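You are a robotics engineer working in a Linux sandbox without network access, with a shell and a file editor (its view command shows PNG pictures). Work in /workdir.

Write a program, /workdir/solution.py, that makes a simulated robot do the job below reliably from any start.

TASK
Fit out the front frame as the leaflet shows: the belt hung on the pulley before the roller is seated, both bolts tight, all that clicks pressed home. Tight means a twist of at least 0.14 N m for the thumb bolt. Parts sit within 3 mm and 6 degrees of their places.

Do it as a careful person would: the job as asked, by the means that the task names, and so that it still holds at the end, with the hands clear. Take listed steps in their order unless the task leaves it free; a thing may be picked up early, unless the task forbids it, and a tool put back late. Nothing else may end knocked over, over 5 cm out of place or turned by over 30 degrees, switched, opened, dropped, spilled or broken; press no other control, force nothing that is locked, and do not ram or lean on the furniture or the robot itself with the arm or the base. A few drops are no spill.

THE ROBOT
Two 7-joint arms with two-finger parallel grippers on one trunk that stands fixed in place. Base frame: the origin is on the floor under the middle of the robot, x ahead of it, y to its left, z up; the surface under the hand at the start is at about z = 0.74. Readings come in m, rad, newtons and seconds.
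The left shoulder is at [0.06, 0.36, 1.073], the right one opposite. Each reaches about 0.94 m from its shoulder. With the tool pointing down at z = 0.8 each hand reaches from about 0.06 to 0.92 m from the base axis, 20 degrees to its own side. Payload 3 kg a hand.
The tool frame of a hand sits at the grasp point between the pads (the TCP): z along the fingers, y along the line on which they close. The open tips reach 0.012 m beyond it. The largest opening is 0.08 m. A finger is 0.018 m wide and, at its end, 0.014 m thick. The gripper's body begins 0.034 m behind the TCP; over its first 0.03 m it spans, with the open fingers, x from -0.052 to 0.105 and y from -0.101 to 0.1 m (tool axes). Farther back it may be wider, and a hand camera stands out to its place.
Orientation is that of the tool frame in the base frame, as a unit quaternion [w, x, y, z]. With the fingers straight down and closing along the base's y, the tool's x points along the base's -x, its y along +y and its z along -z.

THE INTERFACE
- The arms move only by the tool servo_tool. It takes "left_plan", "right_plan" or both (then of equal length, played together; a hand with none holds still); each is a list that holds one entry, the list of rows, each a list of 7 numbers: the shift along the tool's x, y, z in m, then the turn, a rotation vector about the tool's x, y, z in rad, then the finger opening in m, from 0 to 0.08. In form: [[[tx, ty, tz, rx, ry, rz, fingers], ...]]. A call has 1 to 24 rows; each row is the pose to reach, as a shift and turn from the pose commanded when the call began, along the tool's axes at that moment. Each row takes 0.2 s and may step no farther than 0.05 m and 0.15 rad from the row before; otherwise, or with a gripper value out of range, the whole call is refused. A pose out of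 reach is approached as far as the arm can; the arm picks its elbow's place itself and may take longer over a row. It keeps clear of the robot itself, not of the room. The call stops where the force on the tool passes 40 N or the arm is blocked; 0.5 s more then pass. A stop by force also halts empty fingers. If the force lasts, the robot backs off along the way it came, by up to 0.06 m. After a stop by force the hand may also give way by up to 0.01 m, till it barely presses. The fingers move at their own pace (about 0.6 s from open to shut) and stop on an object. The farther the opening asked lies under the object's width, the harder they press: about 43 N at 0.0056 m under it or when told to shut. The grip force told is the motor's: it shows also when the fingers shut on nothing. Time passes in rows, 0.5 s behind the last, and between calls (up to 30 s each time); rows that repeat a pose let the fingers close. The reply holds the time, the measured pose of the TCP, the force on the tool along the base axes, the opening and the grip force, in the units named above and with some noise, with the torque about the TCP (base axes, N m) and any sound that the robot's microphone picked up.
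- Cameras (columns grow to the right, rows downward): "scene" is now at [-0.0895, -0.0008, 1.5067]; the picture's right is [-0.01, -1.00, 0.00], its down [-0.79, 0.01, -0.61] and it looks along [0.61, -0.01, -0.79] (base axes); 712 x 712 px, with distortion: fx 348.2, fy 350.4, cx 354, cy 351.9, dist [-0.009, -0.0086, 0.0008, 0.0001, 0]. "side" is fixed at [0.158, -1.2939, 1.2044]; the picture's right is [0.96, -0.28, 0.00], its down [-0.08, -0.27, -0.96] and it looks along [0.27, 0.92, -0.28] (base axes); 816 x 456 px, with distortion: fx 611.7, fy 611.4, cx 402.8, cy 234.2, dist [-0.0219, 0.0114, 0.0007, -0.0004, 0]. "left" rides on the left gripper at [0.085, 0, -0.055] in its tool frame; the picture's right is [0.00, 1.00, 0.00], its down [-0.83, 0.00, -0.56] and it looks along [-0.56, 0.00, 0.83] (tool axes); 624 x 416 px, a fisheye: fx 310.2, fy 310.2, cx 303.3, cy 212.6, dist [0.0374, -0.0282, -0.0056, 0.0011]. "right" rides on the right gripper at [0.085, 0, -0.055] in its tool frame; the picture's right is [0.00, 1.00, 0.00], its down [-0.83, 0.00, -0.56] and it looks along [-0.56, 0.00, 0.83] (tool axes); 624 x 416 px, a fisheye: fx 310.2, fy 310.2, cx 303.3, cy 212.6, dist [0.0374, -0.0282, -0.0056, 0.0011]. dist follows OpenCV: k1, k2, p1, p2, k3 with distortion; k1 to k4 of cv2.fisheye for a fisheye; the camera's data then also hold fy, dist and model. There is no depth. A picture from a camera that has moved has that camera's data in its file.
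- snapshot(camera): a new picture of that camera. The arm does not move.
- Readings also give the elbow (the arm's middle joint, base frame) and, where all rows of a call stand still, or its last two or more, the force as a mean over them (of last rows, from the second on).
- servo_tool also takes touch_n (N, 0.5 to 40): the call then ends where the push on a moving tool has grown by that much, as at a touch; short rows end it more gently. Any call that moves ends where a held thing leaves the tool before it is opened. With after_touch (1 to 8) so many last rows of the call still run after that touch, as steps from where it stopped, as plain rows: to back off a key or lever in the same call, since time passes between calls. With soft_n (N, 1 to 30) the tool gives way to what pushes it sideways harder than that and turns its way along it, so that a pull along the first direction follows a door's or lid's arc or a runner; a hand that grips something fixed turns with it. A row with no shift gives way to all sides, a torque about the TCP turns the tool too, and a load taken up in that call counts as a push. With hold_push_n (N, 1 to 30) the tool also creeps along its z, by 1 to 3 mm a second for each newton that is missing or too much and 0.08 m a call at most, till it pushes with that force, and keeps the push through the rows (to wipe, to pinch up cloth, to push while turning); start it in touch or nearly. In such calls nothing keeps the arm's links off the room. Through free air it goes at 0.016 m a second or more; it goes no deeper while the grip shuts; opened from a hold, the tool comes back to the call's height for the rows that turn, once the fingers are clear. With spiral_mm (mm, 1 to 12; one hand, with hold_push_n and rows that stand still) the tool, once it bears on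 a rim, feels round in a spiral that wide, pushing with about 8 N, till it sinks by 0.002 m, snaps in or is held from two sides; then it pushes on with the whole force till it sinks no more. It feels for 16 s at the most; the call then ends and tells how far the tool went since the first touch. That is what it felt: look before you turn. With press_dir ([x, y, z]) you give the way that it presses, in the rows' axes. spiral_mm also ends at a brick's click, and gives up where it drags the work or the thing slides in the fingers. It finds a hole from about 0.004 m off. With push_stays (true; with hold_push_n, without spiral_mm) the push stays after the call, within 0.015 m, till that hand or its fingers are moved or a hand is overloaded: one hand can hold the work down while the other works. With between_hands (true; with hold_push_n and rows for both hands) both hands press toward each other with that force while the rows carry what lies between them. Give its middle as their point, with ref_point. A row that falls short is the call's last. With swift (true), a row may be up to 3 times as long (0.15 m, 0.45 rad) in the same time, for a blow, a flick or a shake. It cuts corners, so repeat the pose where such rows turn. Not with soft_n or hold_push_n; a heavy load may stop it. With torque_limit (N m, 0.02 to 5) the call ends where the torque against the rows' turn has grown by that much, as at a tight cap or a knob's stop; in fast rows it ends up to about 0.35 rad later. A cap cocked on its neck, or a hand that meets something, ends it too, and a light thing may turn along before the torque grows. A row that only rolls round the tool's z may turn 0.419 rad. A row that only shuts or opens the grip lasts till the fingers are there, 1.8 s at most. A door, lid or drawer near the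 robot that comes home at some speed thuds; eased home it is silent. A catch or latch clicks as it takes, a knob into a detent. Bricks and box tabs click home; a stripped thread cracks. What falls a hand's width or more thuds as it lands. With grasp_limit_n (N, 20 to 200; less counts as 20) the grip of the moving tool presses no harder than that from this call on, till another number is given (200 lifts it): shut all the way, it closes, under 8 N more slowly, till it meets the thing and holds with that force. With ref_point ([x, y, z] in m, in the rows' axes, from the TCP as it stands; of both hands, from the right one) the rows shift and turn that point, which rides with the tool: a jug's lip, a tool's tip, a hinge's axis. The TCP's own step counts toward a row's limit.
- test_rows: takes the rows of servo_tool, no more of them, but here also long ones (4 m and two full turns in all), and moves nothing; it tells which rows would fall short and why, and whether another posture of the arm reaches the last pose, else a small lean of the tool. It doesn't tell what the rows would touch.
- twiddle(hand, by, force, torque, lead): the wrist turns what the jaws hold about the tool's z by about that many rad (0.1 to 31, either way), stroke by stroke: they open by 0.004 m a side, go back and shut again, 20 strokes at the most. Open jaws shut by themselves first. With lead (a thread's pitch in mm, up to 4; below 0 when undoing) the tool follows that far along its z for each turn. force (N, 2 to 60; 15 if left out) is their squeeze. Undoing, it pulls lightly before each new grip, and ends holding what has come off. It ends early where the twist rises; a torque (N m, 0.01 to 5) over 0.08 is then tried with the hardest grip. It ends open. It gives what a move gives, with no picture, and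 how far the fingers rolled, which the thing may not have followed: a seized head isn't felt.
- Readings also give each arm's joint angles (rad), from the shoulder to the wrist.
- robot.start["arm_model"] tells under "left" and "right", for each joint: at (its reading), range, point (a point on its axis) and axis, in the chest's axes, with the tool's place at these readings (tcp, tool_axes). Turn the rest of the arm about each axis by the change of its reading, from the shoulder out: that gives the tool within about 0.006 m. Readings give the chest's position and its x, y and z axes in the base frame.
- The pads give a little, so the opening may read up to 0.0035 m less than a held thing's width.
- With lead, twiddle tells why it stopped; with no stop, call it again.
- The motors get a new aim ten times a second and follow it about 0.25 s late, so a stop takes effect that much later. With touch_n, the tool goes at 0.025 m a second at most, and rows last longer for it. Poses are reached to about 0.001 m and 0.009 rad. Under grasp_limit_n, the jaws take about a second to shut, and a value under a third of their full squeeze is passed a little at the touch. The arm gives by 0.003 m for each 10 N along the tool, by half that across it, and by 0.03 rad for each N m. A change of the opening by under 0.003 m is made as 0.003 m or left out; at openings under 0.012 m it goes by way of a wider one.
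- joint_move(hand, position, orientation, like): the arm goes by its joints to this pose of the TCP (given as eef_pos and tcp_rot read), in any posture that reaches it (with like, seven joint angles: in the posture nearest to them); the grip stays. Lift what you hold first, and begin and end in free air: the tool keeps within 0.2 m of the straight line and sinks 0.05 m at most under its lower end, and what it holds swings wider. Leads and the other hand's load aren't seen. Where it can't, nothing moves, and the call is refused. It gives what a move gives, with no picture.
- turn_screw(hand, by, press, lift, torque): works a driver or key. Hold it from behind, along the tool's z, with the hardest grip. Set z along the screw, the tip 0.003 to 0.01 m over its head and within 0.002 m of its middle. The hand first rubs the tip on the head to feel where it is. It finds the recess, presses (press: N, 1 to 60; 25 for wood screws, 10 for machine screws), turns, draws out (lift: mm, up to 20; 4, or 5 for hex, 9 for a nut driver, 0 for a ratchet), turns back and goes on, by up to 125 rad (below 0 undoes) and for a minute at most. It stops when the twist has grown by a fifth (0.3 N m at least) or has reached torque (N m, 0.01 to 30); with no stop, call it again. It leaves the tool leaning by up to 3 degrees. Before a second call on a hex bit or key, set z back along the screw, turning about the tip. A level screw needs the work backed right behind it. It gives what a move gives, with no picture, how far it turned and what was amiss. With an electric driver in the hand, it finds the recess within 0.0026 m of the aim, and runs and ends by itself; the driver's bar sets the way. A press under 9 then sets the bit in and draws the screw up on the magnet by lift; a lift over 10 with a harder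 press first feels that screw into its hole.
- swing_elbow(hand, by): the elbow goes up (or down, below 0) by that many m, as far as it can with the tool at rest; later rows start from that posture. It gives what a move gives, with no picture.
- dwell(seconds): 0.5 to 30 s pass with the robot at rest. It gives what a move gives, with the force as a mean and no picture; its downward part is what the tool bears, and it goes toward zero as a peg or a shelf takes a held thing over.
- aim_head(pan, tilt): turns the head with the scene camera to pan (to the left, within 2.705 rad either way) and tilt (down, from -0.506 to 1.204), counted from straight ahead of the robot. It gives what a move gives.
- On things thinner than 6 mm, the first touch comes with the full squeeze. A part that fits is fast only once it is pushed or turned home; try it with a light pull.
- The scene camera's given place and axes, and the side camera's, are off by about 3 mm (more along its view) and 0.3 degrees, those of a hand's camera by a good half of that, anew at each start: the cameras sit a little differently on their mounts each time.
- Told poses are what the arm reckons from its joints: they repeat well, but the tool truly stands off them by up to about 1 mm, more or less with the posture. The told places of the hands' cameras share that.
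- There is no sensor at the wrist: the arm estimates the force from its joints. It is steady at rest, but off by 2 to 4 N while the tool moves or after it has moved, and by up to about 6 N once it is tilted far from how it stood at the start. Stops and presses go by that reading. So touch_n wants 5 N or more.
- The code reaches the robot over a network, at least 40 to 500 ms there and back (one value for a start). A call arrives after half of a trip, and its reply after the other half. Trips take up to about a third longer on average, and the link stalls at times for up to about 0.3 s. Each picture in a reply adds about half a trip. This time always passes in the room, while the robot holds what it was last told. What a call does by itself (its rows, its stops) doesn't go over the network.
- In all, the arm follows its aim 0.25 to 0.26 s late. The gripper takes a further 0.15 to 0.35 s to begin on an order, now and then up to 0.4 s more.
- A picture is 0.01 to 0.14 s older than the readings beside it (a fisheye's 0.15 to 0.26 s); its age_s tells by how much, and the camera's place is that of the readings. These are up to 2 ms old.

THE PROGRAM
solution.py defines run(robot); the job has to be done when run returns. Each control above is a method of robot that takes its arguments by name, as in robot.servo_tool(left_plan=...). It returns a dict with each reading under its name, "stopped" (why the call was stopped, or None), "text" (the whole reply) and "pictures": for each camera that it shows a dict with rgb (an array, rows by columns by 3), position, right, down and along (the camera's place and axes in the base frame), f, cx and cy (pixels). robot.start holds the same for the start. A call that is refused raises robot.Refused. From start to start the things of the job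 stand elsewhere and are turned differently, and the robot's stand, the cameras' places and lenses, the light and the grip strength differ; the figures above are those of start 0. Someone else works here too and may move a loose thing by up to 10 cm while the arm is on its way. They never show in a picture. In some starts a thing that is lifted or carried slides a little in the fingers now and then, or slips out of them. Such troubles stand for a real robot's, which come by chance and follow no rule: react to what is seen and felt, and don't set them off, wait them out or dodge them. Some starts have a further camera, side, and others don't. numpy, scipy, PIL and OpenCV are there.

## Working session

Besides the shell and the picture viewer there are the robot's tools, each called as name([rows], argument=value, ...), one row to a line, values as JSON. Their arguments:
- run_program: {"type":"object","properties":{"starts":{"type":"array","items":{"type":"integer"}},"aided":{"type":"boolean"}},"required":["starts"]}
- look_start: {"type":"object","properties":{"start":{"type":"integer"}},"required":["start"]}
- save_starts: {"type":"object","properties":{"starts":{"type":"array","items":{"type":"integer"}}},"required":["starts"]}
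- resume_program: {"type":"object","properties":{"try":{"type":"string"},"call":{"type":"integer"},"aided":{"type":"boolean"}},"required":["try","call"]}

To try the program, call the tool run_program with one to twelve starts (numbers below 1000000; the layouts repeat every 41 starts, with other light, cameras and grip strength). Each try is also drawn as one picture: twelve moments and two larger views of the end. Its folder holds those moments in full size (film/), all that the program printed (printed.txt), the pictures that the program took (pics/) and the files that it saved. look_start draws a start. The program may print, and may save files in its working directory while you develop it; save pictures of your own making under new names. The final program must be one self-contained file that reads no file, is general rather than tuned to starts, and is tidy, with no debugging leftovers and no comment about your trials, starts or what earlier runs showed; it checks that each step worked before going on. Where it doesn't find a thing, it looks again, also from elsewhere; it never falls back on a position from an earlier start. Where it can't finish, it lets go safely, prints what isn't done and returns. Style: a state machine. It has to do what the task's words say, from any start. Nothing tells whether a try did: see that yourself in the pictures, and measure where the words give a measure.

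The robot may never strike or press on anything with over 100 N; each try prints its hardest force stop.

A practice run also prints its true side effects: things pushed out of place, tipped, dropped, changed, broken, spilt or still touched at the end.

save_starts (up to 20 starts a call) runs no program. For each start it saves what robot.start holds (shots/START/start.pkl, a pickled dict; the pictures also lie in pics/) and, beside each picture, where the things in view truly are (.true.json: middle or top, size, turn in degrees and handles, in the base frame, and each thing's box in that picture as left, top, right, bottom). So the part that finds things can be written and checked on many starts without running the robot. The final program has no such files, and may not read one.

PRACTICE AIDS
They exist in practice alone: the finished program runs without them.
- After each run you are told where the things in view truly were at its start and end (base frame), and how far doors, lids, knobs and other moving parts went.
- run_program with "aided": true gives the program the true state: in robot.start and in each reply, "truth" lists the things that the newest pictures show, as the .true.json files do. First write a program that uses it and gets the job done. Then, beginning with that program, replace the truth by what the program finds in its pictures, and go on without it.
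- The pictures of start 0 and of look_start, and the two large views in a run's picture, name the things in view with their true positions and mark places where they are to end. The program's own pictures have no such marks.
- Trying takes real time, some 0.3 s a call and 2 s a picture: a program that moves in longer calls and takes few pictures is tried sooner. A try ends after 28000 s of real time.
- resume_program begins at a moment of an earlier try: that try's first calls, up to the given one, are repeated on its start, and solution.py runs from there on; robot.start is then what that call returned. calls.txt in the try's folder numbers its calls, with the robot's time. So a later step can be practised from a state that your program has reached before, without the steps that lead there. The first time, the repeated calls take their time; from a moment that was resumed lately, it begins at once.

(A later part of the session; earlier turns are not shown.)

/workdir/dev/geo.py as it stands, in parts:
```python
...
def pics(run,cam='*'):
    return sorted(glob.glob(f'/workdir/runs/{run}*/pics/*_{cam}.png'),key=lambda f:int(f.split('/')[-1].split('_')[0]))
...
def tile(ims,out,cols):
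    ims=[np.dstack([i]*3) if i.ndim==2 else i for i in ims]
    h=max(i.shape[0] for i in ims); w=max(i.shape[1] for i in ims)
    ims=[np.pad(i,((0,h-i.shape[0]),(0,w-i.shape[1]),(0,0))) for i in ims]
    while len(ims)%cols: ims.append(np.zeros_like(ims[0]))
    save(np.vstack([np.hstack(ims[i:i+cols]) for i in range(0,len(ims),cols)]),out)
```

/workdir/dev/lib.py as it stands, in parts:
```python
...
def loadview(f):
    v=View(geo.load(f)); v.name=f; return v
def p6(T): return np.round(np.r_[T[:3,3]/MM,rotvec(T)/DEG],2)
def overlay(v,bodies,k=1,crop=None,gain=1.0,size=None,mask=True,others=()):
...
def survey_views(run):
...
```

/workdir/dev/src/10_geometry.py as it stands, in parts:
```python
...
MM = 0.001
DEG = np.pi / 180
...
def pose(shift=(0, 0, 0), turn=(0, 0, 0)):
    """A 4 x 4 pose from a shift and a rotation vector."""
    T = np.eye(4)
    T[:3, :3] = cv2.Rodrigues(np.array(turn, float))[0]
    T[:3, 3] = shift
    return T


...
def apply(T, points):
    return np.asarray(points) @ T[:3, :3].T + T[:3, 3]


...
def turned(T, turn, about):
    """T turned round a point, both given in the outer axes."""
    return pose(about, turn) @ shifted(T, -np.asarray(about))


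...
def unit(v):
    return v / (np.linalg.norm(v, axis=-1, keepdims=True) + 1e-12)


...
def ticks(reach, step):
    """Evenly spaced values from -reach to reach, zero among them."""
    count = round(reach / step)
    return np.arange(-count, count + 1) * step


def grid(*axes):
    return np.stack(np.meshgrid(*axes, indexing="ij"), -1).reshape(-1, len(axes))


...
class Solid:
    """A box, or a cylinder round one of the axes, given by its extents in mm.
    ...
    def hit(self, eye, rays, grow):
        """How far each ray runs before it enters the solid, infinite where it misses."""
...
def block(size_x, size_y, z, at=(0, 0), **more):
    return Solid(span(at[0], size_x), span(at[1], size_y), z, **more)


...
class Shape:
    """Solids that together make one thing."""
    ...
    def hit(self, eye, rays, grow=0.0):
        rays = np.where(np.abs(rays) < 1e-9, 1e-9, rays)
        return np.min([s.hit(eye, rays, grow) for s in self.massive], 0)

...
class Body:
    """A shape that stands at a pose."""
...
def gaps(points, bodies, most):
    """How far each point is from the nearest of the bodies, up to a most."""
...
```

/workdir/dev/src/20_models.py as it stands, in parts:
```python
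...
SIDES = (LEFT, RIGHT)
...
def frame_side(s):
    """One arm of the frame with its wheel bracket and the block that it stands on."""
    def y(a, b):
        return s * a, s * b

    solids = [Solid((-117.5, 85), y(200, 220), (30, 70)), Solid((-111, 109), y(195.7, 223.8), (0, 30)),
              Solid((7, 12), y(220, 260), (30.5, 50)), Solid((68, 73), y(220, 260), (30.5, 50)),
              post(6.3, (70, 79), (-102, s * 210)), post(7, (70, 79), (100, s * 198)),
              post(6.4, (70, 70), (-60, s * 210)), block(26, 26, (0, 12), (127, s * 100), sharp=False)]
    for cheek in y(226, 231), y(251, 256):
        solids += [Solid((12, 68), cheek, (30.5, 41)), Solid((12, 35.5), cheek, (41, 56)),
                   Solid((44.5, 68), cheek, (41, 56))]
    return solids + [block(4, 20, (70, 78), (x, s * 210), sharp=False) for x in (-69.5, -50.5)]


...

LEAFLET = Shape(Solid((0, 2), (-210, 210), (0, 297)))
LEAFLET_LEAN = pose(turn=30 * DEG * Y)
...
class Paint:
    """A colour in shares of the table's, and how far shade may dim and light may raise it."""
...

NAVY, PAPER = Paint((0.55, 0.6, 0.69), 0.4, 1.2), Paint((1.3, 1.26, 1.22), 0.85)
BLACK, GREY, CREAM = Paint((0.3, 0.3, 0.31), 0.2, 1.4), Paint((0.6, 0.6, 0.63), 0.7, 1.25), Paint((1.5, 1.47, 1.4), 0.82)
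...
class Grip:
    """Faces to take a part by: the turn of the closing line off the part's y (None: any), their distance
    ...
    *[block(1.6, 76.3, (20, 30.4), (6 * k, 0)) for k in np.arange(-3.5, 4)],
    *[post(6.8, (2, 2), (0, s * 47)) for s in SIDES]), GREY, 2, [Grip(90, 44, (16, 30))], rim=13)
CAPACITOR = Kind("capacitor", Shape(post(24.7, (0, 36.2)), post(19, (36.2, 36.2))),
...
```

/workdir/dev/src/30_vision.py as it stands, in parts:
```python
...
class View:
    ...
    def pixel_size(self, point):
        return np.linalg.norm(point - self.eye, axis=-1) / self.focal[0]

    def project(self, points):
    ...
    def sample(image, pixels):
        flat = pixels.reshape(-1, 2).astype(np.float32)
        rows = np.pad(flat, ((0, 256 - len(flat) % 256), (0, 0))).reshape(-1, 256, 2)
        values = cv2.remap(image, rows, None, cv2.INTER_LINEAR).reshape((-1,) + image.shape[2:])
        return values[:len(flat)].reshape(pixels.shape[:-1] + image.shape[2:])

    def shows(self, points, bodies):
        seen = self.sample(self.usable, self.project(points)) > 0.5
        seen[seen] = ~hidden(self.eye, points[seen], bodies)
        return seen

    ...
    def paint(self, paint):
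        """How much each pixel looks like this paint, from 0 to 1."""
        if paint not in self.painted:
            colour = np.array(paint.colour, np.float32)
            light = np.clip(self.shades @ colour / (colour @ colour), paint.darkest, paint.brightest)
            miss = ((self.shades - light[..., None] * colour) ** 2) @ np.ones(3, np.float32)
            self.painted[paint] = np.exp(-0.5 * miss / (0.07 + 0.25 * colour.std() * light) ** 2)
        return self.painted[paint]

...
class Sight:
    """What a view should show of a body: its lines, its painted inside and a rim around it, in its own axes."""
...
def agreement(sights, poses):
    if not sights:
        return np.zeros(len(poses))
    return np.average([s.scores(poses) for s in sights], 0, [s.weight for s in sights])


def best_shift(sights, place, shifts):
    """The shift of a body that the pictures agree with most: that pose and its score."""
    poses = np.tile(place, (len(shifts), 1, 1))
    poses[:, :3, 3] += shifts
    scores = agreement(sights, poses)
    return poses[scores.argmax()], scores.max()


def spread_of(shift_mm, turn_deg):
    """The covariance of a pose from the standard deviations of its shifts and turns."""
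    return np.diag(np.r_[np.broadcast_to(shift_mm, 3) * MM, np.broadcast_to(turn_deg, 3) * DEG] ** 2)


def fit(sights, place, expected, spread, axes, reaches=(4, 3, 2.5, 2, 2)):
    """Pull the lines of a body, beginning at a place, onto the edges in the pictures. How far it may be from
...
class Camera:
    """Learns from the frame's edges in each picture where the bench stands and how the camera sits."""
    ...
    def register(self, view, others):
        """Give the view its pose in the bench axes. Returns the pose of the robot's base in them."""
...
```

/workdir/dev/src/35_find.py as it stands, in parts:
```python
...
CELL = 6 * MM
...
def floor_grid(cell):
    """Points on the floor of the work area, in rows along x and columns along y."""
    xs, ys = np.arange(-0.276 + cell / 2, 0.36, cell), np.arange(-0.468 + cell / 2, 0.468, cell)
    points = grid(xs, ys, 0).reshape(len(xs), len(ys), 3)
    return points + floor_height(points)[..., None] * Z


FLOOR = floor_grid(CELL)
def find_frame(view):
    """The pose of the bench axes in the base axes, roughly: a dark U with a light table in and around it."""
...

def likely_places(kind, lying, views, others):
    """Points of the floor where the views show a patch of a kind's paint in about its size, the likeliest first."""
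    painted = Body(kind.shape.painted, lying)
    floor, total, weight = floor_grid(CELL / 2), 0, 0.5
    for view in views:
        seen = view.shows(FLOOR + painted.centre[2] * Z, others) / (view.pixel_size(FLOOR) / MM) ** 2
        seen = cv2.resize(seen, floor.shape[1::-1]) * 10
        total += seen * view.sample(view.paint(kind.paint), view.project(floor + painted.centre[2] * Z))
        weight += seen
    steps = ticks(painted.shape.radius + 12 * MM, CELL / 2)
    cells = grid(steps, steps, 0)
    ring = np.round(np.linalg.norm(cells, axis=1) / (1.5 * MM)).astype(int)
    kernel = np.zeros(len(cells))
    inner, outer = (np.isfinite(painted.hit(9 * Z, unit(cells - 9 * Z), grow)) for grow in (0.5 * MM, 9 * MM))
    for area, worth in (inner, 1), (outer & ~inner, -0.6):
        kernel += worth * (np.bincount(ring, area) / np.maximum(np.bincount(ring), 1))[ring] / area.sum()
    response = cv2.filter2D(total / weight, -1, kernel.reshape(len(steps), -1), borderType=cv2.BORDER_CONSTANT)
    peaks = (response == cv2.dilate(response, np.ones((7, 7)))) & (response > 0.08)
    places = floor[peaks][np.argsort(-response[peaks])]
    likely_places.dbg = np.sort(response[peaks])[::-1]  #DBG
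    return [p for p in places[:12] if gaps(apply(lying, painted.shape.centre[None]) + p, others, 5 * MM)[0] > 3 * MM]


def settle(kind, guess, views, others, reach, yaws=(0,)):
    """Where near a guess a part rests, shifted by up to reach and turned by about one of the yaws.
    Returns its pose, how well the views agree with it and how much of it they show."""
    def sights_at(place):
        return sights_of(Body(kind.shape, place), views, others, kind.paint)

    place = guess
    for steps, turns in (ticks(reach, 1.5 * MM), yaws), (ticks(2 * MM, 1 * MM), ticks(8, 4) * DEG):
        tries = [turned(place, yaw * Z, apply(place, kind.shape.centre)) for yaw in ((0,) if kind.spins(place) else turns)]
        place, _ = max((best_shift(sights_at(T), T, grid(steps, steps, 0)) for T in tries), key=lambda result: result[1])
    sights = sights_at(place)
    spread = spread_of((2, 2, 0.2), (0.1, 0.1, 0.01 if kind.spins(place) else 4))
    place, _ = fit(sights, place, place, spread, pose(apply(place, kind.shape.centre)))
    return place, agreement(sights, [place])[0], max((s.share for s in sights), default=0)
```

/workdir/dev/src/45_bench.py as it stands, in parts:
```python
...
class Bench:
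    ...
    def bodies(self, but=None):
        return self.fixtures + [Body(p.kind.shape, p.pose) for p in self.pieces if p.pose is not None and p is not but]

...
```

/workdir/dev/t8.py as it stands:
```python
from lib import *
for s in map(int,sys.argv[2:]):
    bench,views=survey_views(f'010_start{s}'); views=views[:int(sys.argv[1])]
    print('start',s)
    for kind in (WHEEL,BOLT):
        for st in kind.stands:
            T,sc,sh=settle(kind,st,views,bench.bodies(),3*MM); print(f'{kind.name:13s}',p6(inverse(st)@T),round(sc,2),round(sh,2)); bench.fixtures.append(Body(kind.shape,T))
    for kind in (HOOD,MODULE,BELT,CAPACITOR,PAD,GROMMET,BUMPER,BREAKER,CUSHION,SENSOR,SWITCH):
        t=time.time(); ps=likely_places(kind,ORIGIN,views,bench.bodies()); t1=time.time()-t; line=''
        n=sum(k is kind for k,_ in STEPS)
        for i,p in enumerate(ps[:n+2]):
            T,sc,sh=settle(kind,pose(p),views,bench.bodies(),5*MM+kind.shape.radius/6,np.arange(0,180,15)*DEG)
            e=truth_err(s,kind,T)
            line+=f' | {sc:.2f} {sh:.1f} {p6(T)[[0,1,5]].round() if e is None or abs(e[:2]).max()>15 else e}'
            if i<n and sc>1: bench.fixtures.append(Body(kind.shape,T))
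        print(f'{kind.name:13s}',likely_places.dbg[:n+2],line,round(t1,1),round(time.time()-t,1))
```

View /tmp/a.png

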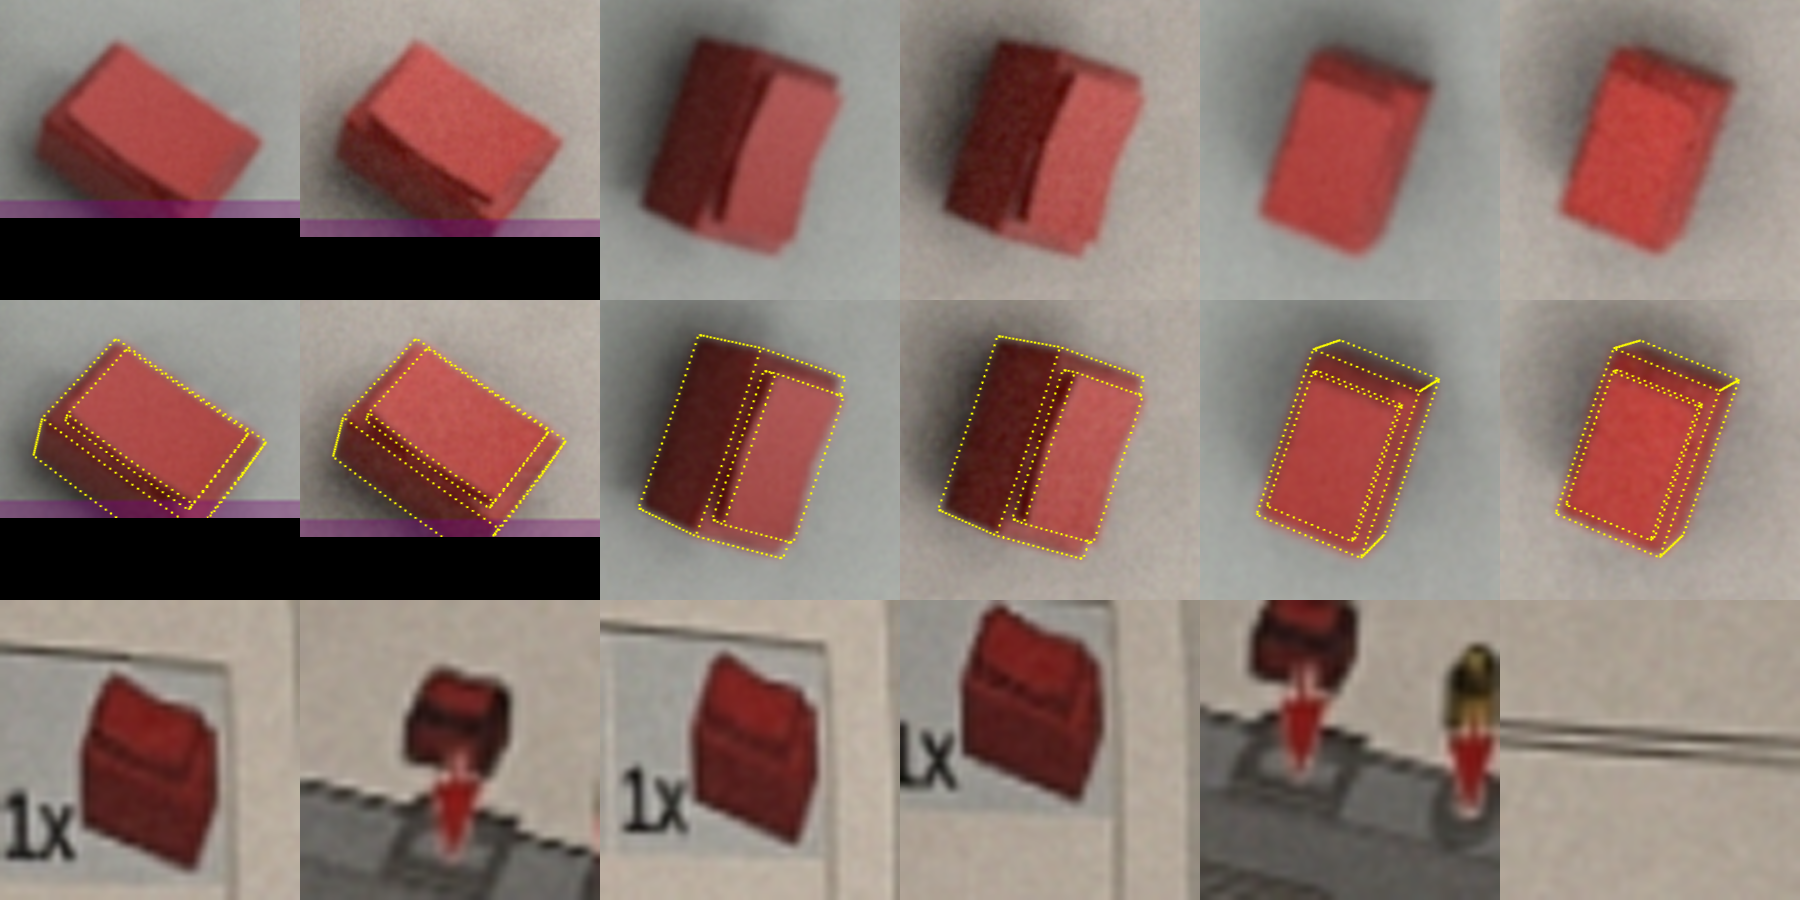

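```bash
cd /workdir/dev; python - <<'EOF'
p='/workdir/dev/src/35_find.py'; s=open(p).read()
a=s.index('def likely_places'); b=s.index('def settle')
s=s[:a]+'''def likely_places(kind, lying, views, others):
    """Points of the floor where the views show a patch of a kind's paint in about its size, the likeliest first."""
    painted = Body(kind.shape.painted, lying)
    floor, sums = floor_grid(CELL / 2), 0
    for view in views:
        seen = view.shows(FLOOR + painted.centre[2] * Z, others) / (view.pixel_size(FLOOR) / MM) ** 2
        seen = cv2.resize(seen, floor.shape[1::-1])
        sums += np.dstack([seen * view.sample(view.paint(kind.paint), view.project(floor + painted.centre[2] * Z)), seen])
    steps = ticks(painted.shape.radius + 15 * MM, CELL / 2)
    cells = grid(steps, steps, 0)
    ring = np.round(np.linalg.norm(cells, axis=1) / (1.5 * MM)).astype(int)

    def mean_over(area):
        kernel = (np.bincount(ring, area) / np.maximum(np.bincount(ring), 1))[ring] / area.sum()
        total = cv2.filter2D(sums, -1, kernel.reshape(len(steps), -1), borderType=cv2.BORDER_CONSTANT)
        return total[..., 0] / (total[..., 1] + 0.05)

    inner, near, far = (np.isfinite(painted.hit(9 * Z, unit(cells - 9 * Z), grow * MM)) for grow in (0.5, 5, 14))
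    response = mean_over(inner) - mean_over(far & ~near)
    peaks = (response == cv2.dilate(response, np.ones((7, 7)))) & (response > 0.12)
    places = floor[peaks][np.argsort(-response[peaks])]
    likely_places.dbg = np.sort(response[peaks])[::-1]  #DBG
    return [p for p in places[:12] if gaps((p + painted.centre)[None], others, 5 * MM)[0] > 3 * MM]


'''+s[b:]
open(p,'w').write(s)
p='/workdir/dev/src/30_vision.py'; s=open(p).read()
s=s.replace('''        if paint not in self.painted:
            colour =''','''        if paint is RIBBED and paint not in self.painted:
            grey = np.log(self.shades.mean(2) + 0.1)
            ripple = np.minimum(np.abs(grey - cv2.GaussianBlur(grey, (0, 0), 2.5)) / 0.06, 1)
            self.painted[paint] = cv2.GaussianBlur(ripple, (0, 0), 2)
        elif paint not in self.painted:
            colour =''')
open(p,'w').write(s)
p='/workdir/dev/src/20_models.py'; s=open(p).read()
s=s.replace("NAVY, PAPER = Paint((0.55, 0.6, 0.69), 0.4, 1.2), Paint((1.3, 1.26, 1.22), 0.85)","RIBBED = Paint(None)     # bare metal, known by its fine lines\nNAVY = Paint((0.55, 0.6, 0.69), 0.4, 1.2)")
s=s.replace("for s in SIDES]), GREY, 2, [Grip(90, 44","for s in SIDES]), RIBBED, 2, [Grip(90, 44")
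s=s.replace("LEAFLET = Shape(Solid((0, 2), (-210, 210), (0, 297)))","LEAFLET = Shape(Solid((0, 0), (-210, 210), (0, 297)), Solid((0.2, 150), (-213, 213), (0, 300), sharp=False))")
open(p,'w').write(s)
EOF
cat > t9.py <<'EOF'
from lib import *
bench,views=survey_views('010_start3')
ims=[]
for v in (views[0],views[5]):
    ims+=[overlay(v,bench.bodies()[:2]+bench.bodies()[-1:])]+[(v.paint(p)*255).astype(np.uint8)[::-1,::-1] for p in (RIBBED,CREAM)]
ims+=[overlay(v,bench.bodies()[:1],4,[.13,y,.03],1.5,(624,416)) for v,y in ((views[5],.12),(views[5],-.07),(views[2],.12))]
tile(ims,'/tmp/a.png',3)
EOF
export OMP_NUM_THREADS=1; python t9.py; python t8.py 5 2 3 > /tmp/o1 2>&1 & python t8.py 5 4 18 >/tmp/o2 2>&1; wait; cat /tmp/o1 /tmp/o2 | grep -E "module|grommet|hood|bumper|switch"
```

```text
hood          [0.55 0.41 0.39 0.37]  | 1.85 1.0 [ 0.2 -0.6  0.1] | 1.50 1.0 [-0.4  0.3  0.4] | 0.85 0.7 [  23. -180.   90.] | 0.48 0.7 [ 72. -98.  34.] 0.1 2.1
power module  [0.33 0.31 0.31]  | 0.95 0.5 [ 240. -350.   49.] | 0.45 0.7 [ -54. -405.   76.] | 0.40 1.0 [  81. -326.  131.] 0.1 2.3
cord grommet  [0.48 0.47 0.43]  | 1.00 0.5 [ 203. -188.  172.] | 1.04 0.6 [ 212. -298.   92.] | 0.47 0.6 [ -28. -434.   57.] 0.1 0.8
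bumper        [0.79 0.7  0.68 0.63]  | 1.48 1.0 [0.1 0.4 0. ] | 1.52 1.0 [-0.2  0.4  0. ] | 0.70 0.6 [105. 141.   0.] | 0.33 1.0 [ -2. -69.   0.] 0.1 0.4
switch        [0.56 0.44 0.35]  | 0.72 0.4 [-161.  191.   92.] 0.1 0.4
hood          [0.63 0.51 0.42 0.37]  | 1.68 0.9 [ 0.3 -0.1 -0.7] | 1.77 1.0 [0.3 0.  0.1] | 0.97 0.9 [-287. -420.  105.] | 0.77 1.0 [-287. -252.   97.] 0.1 1.2
power module  [0.37 0.33 0.3 ]  | 1.26 1.0 [-1.   0.8  0.5] | 0.44 0.7 [  59. -456.  150.] | 0.32 1.0 [170. 388.  98.] 0.1 1.6
cord grommet  [0.5  0.5  0.49]  | 0.58 0.6 [ 59. 469. 114.] | 1.33 1.0 [-0.2 -0.5  0.4] | 1.17 0.6 [ 184. -168.   11.] 0.1 0.8
bumper        [0.94 0.89 0.71 0.69]  | 1.83 1.0 [-0.8 -0.4  0. ] | 1.78 1.0 [0.3 0.4 0. ] | 0.87 1.0 [-286. -440.    0.] | 0.58 1.0 [-286. -243.    0.] 0.1 0.3
switch        [0.63 0.41 0.37]  | 1.59 1.0 [-157.  188.   71.] 0.1 0.5
hood          [0.57 0.45 0.42 0.37]  | 1.79 1.0 [ 0.2 -0.5  0.5] | 0.96 0.1 [  89. -194.  164.] | 0.64 0.7 [  18. -184.  106.] | 1.31 1.0 [ 0.2 -0.1  0. ] 0.1 1.5
power module  [0.35 0.32 0.31]  | 0.69 0.3 [-161.  205.   40.] | 0.63 0.8 [ 209. -246.    4.] | 1.04 1.0 [ -2.1 -13.   -2.2] 0.1 2.0
cord grommet  [0.52 0.5  0.49]  | 0.91 0.6 [236. 115. 122.] | 0.54 0.5 [ 222. -120.   -4.] | 0.64 0.4 [229. -26.   5.] 0.1 0.8
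bumper        [0.94 0.92 0.61 0.57]  | 1.79 1.0 [-0.1  0.4  0. ] | 1.74 1.0 [-0.1 -0.4  0. ] | 0.63 0.8 [  73. -185.   -0.] | 0.66 0.7 [ 84. 467.   0.] 0.1 0.2
switch        [0.59 0.47 0.43]  | 1.23 0.8 [-180.  222.   72.] 0.1 0.5
hood          [0.6  0.59 0.48 0.37]  | 1.74 1.0 [-0.  -0.4  0.1] | 1.17 0.9 [-283. -199.   70.] | 1.53 1.0 [-0.2 -0.1 -0. ] | 0.40 1.0 [  97. -270.   21.] 0.1 1.7
power module  [0.32 0.31 0.3 ]  | 0.45 1.0 [227. 241.  90.] | 0.38 1.0 [ 166. -349.   75.] | 0.49 0.7 [  86. -258.   32.] 0.1 2.2
cord grommet  [0.49 0.48 0.46]  | 0.74 0.6 [202. 133.  83.] | 0.81 0.6 [208.  82. 173.] | 0.83 0.6 [ 201. -109.  141.] 0.1 1.1
bumper        [0.9  0.86 0.75 0.7 ]  | 1.68 1.0 [-0.3 -0.2  0. ] | 1.61 1.0 [ 0.3 -0.3  0. ] | 0.98 0.5 [-277. -222.   -0.] | 0.84 1.0 [-281.  219.   -0.] 0.1 0.2
switch        [0.64 0.5  0.31]  | 1.43 1.0 [-151.  279.  120.] 0.1 0.2
```

View /tmp/a.png

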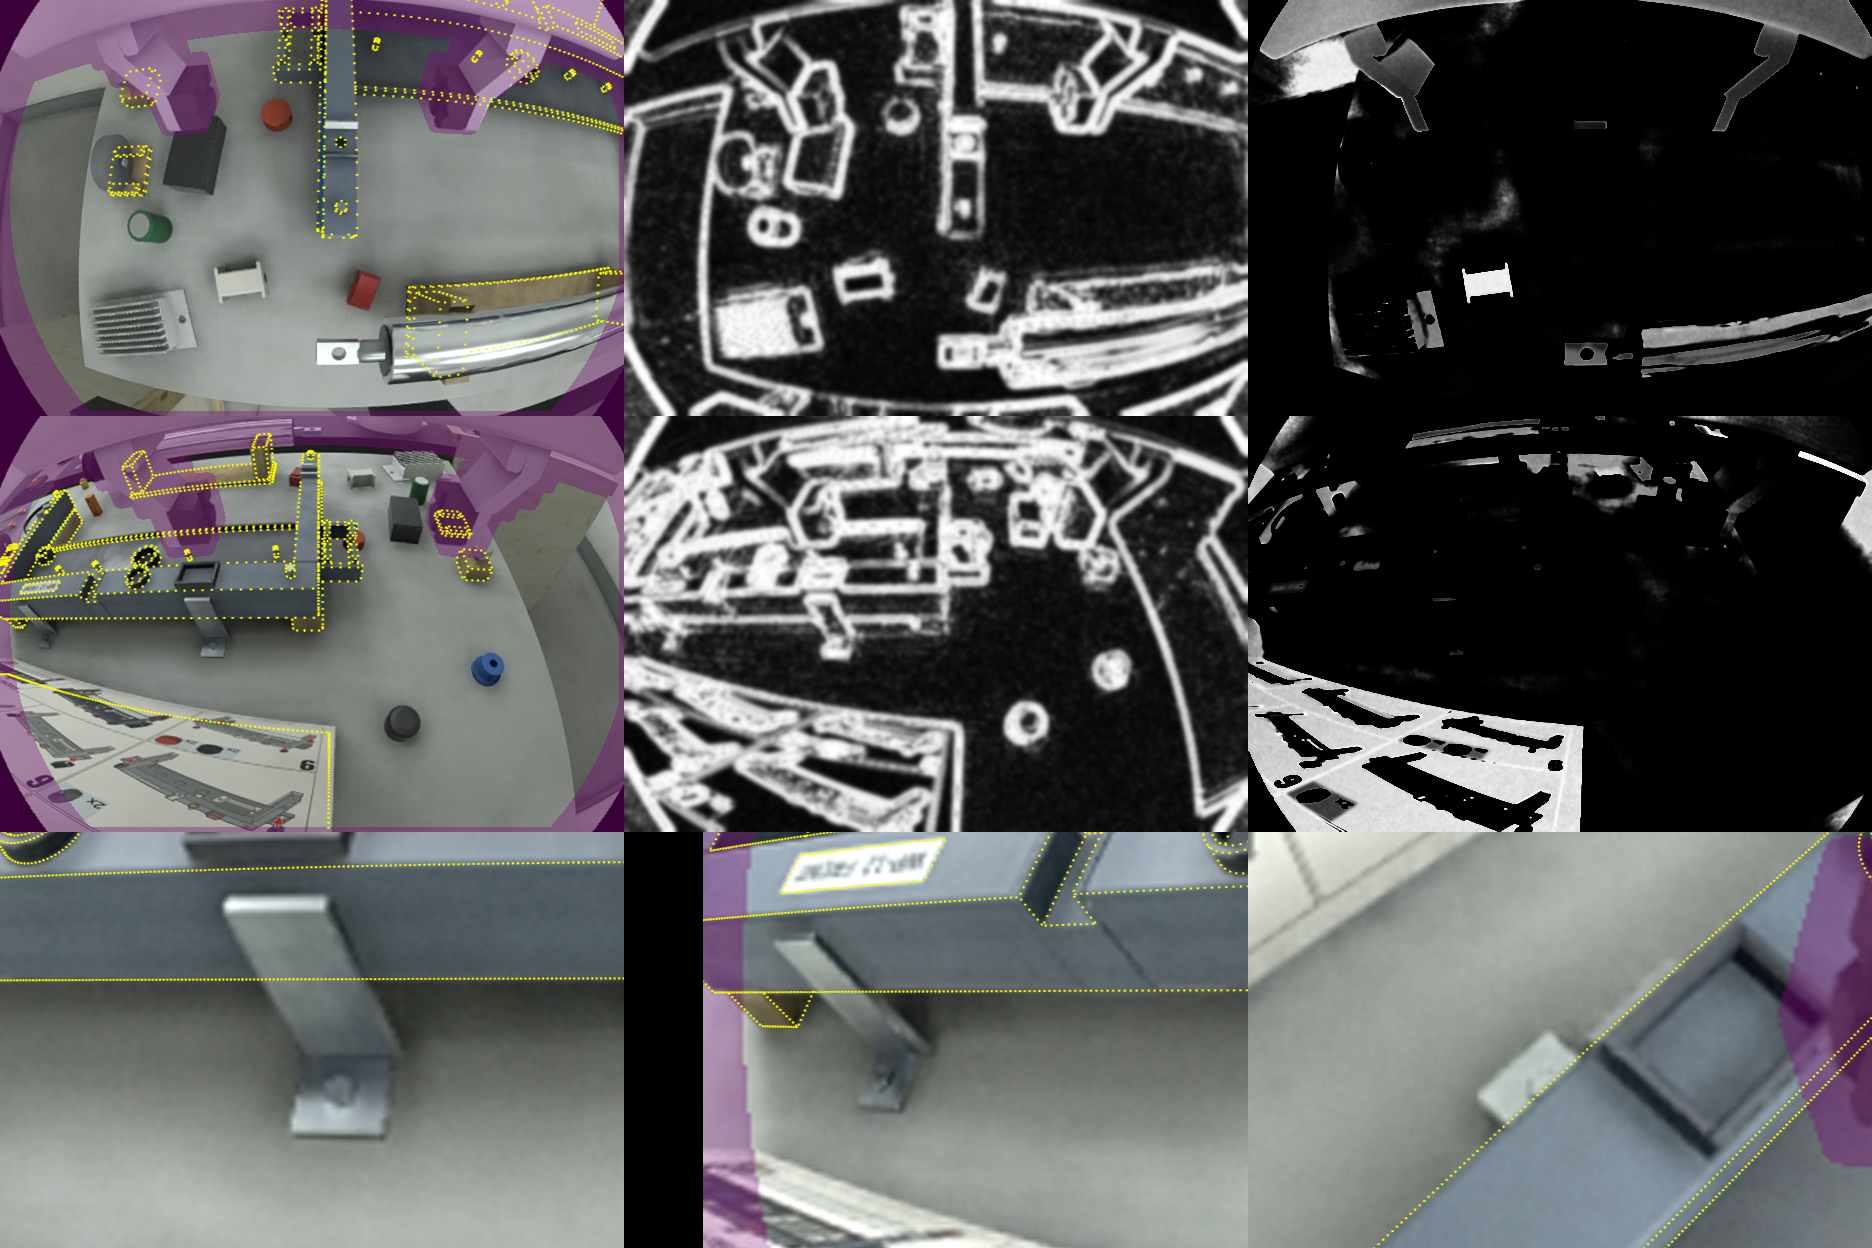

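```bash
cd /workdir/dev; python - <<'EOF'
p='/workdir/dev/src/30_vision.py'; s=open(p).read()
s=s.replace("self.painted[paint] = cv2.GaussianBlur(ripple, (0, 0), 2)","self.painted[paint] = cv2.morphologyEx(cv2.GaussianBlur(ripple, (0, 0), 2), cv2.MORPH_OPEN, np.ones((19, 19)))")
open(p,'w').write(s)
p='/workdir/dev/src/20_models.py'; s=open(p).read()
s=s.replace("block(26, 26, (0, 12), (127, s * 100), sharp=False)]","Solid((114.5, 117.5), y(100, 120), (0, 63)),\n              Solid((117.5, 140), y(100, 120), (0, 5), sharp=False)]")
open(p,'w').write(s)
EOF
cat > t9.py <<'EOF'
from lib import *
ims=[]
for s in (2,3,4,18):
    bench,views=survey_views(f'010_start{s}'); T0=T=bench.fixtures[-1].pose; oth=bench.bodies()[:-1]
    ss=[x for x in (Sight(v,Body(LEAFLET,T),oth) for v in views) if x.weight]; st=ticks(.02,.002)
    T,sc=max((best_shift(ss,turned(T,y*Z,T[:3,3]),grid(st,st,0)) for y in ticks(3,.75)*DEG),key=lambda r:r[1])
    T,_=fit(ss,T,T,spread_of((5,5,3),(.1,2,2)),pose(T[:3,3]))
    print(p6(T0),p6(T),sc,agreement(ss,[T]),[round(x.share,2) for x in ss])
    ss.sort(key=lambda x:-x.share); ims+=[overlay(x.view,[Body(LEAFLET,T),bench.fixtures[0]]) for x in ss[:3]]
tile(ims[:9],'/tmp/a.png',3)
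EOF
export OMP_NUM_THREADS=1; python t9.py
```

```text
[ 190.5  -155.5     0.     -2.36   29.94    8.79] [ 178.6  -163.79    1.8    -2.68   29.83   10.09] 1.4916959171266961 [1.55] [np.float64(0.32), np.float64(0.36), np.float64(0.15), np.float64(0.21), np.float64(0.4), np.float64(0.32)]
[195.    19.     0.     0.92  29.99  -3.42] [180.99  24.48  -0.76   1.57  30.18  -5.64] 1.7256645408868314 [1.76] [np.float64(0.07), np.float64(0.14), np.float64(0.15), np.float64(0.4), np.float64(0.1), np.float64(0.36)]
[219.   -74.5    0.     1.44  29.98  -5.37] [202.77 -67.83  -1.37   1.1   31.15  -4.42] 1.5294999929518311 [1.64] [np.float64(0.02), np.float64(0.2), np.float64(0.16), np.float64(0.11), np.float64(0.42), np.float64(0.25)]
[199.5  -49.     0.     2.09  29.95  -7.82] [185.28 -63.69   0.34   1.21  29.14  -4.54] 0.9581089915191661 [1.04] [np.float64(0.13), np.float64(0.17), np.float64(0.13), np.float64(0.07), np.float64(0.24), np.float64(0.35), np.float64(0.59)]
```

View /tmp/a.png

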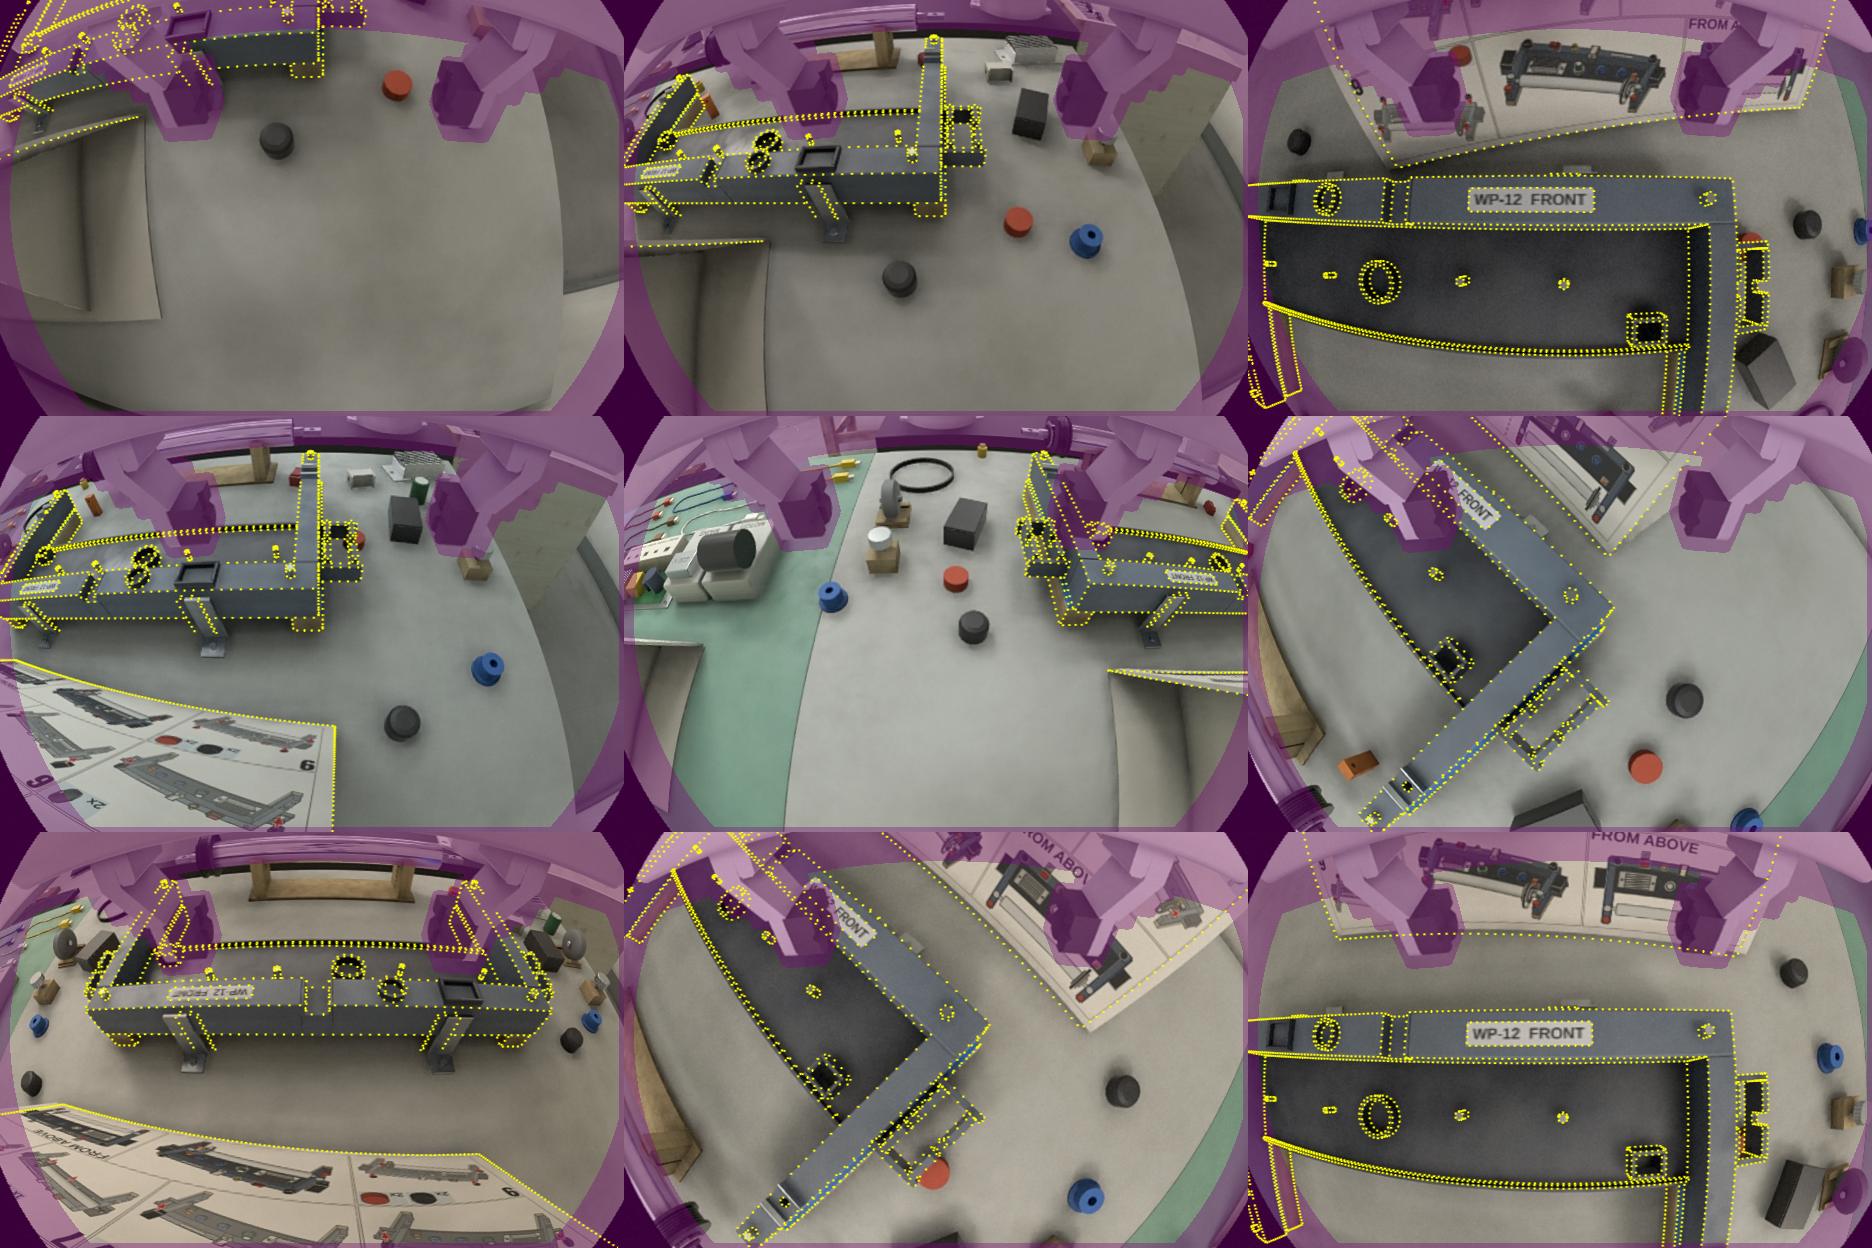

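```bash
cd /workdir/dev; sed -i 's/y(100, 120)/y(110, 130)/g' src/20_models.py; cat > t9.py <<'EOF'
from lib import *
ims=[]
for s,T in ((3,pose(np.array([180.99,24.48,0])*MM,-5.8*DEG*Z)@LEAFLET_LEAN),):
    bench,views=survey_views(f'010_start{s}')
    sv=loadview(geo.pics(f'010_start{s}','scene')[-1]); Camera(find_frame(sv),spread_of((7,7,1),(.08,.08,.8)),spread_of((3,3,5),.3)).register(sv,bench.bodies()[1:])
    for v in (sv,views[5],views[3],views[2]):
        P=grid(0,.25-np.arange(834)*.0006,.35-np.arange(634)*.0006).reshape(834,634,3).transpose(1,0,2)
        im=np.clip(v.sample(v.rgb,v.project(apply(T,P)))*1.3,0,255).astype(np.uint8).copy()
        for y in range(-240,241,10):
            for z in range(-20,341,10): cv2.circle(im,(round((250-y)/.6),round((350-z)/.6)),2 if (abs(y)==210 or z in(0,300)) else 1,(255,0,0),-1)
        ims.append(im)
tile(ims,'/tmp/a.png',2)
EOF
export OMP_NUM_THREADS=1; python t9.py
```

```text
(no output)
```

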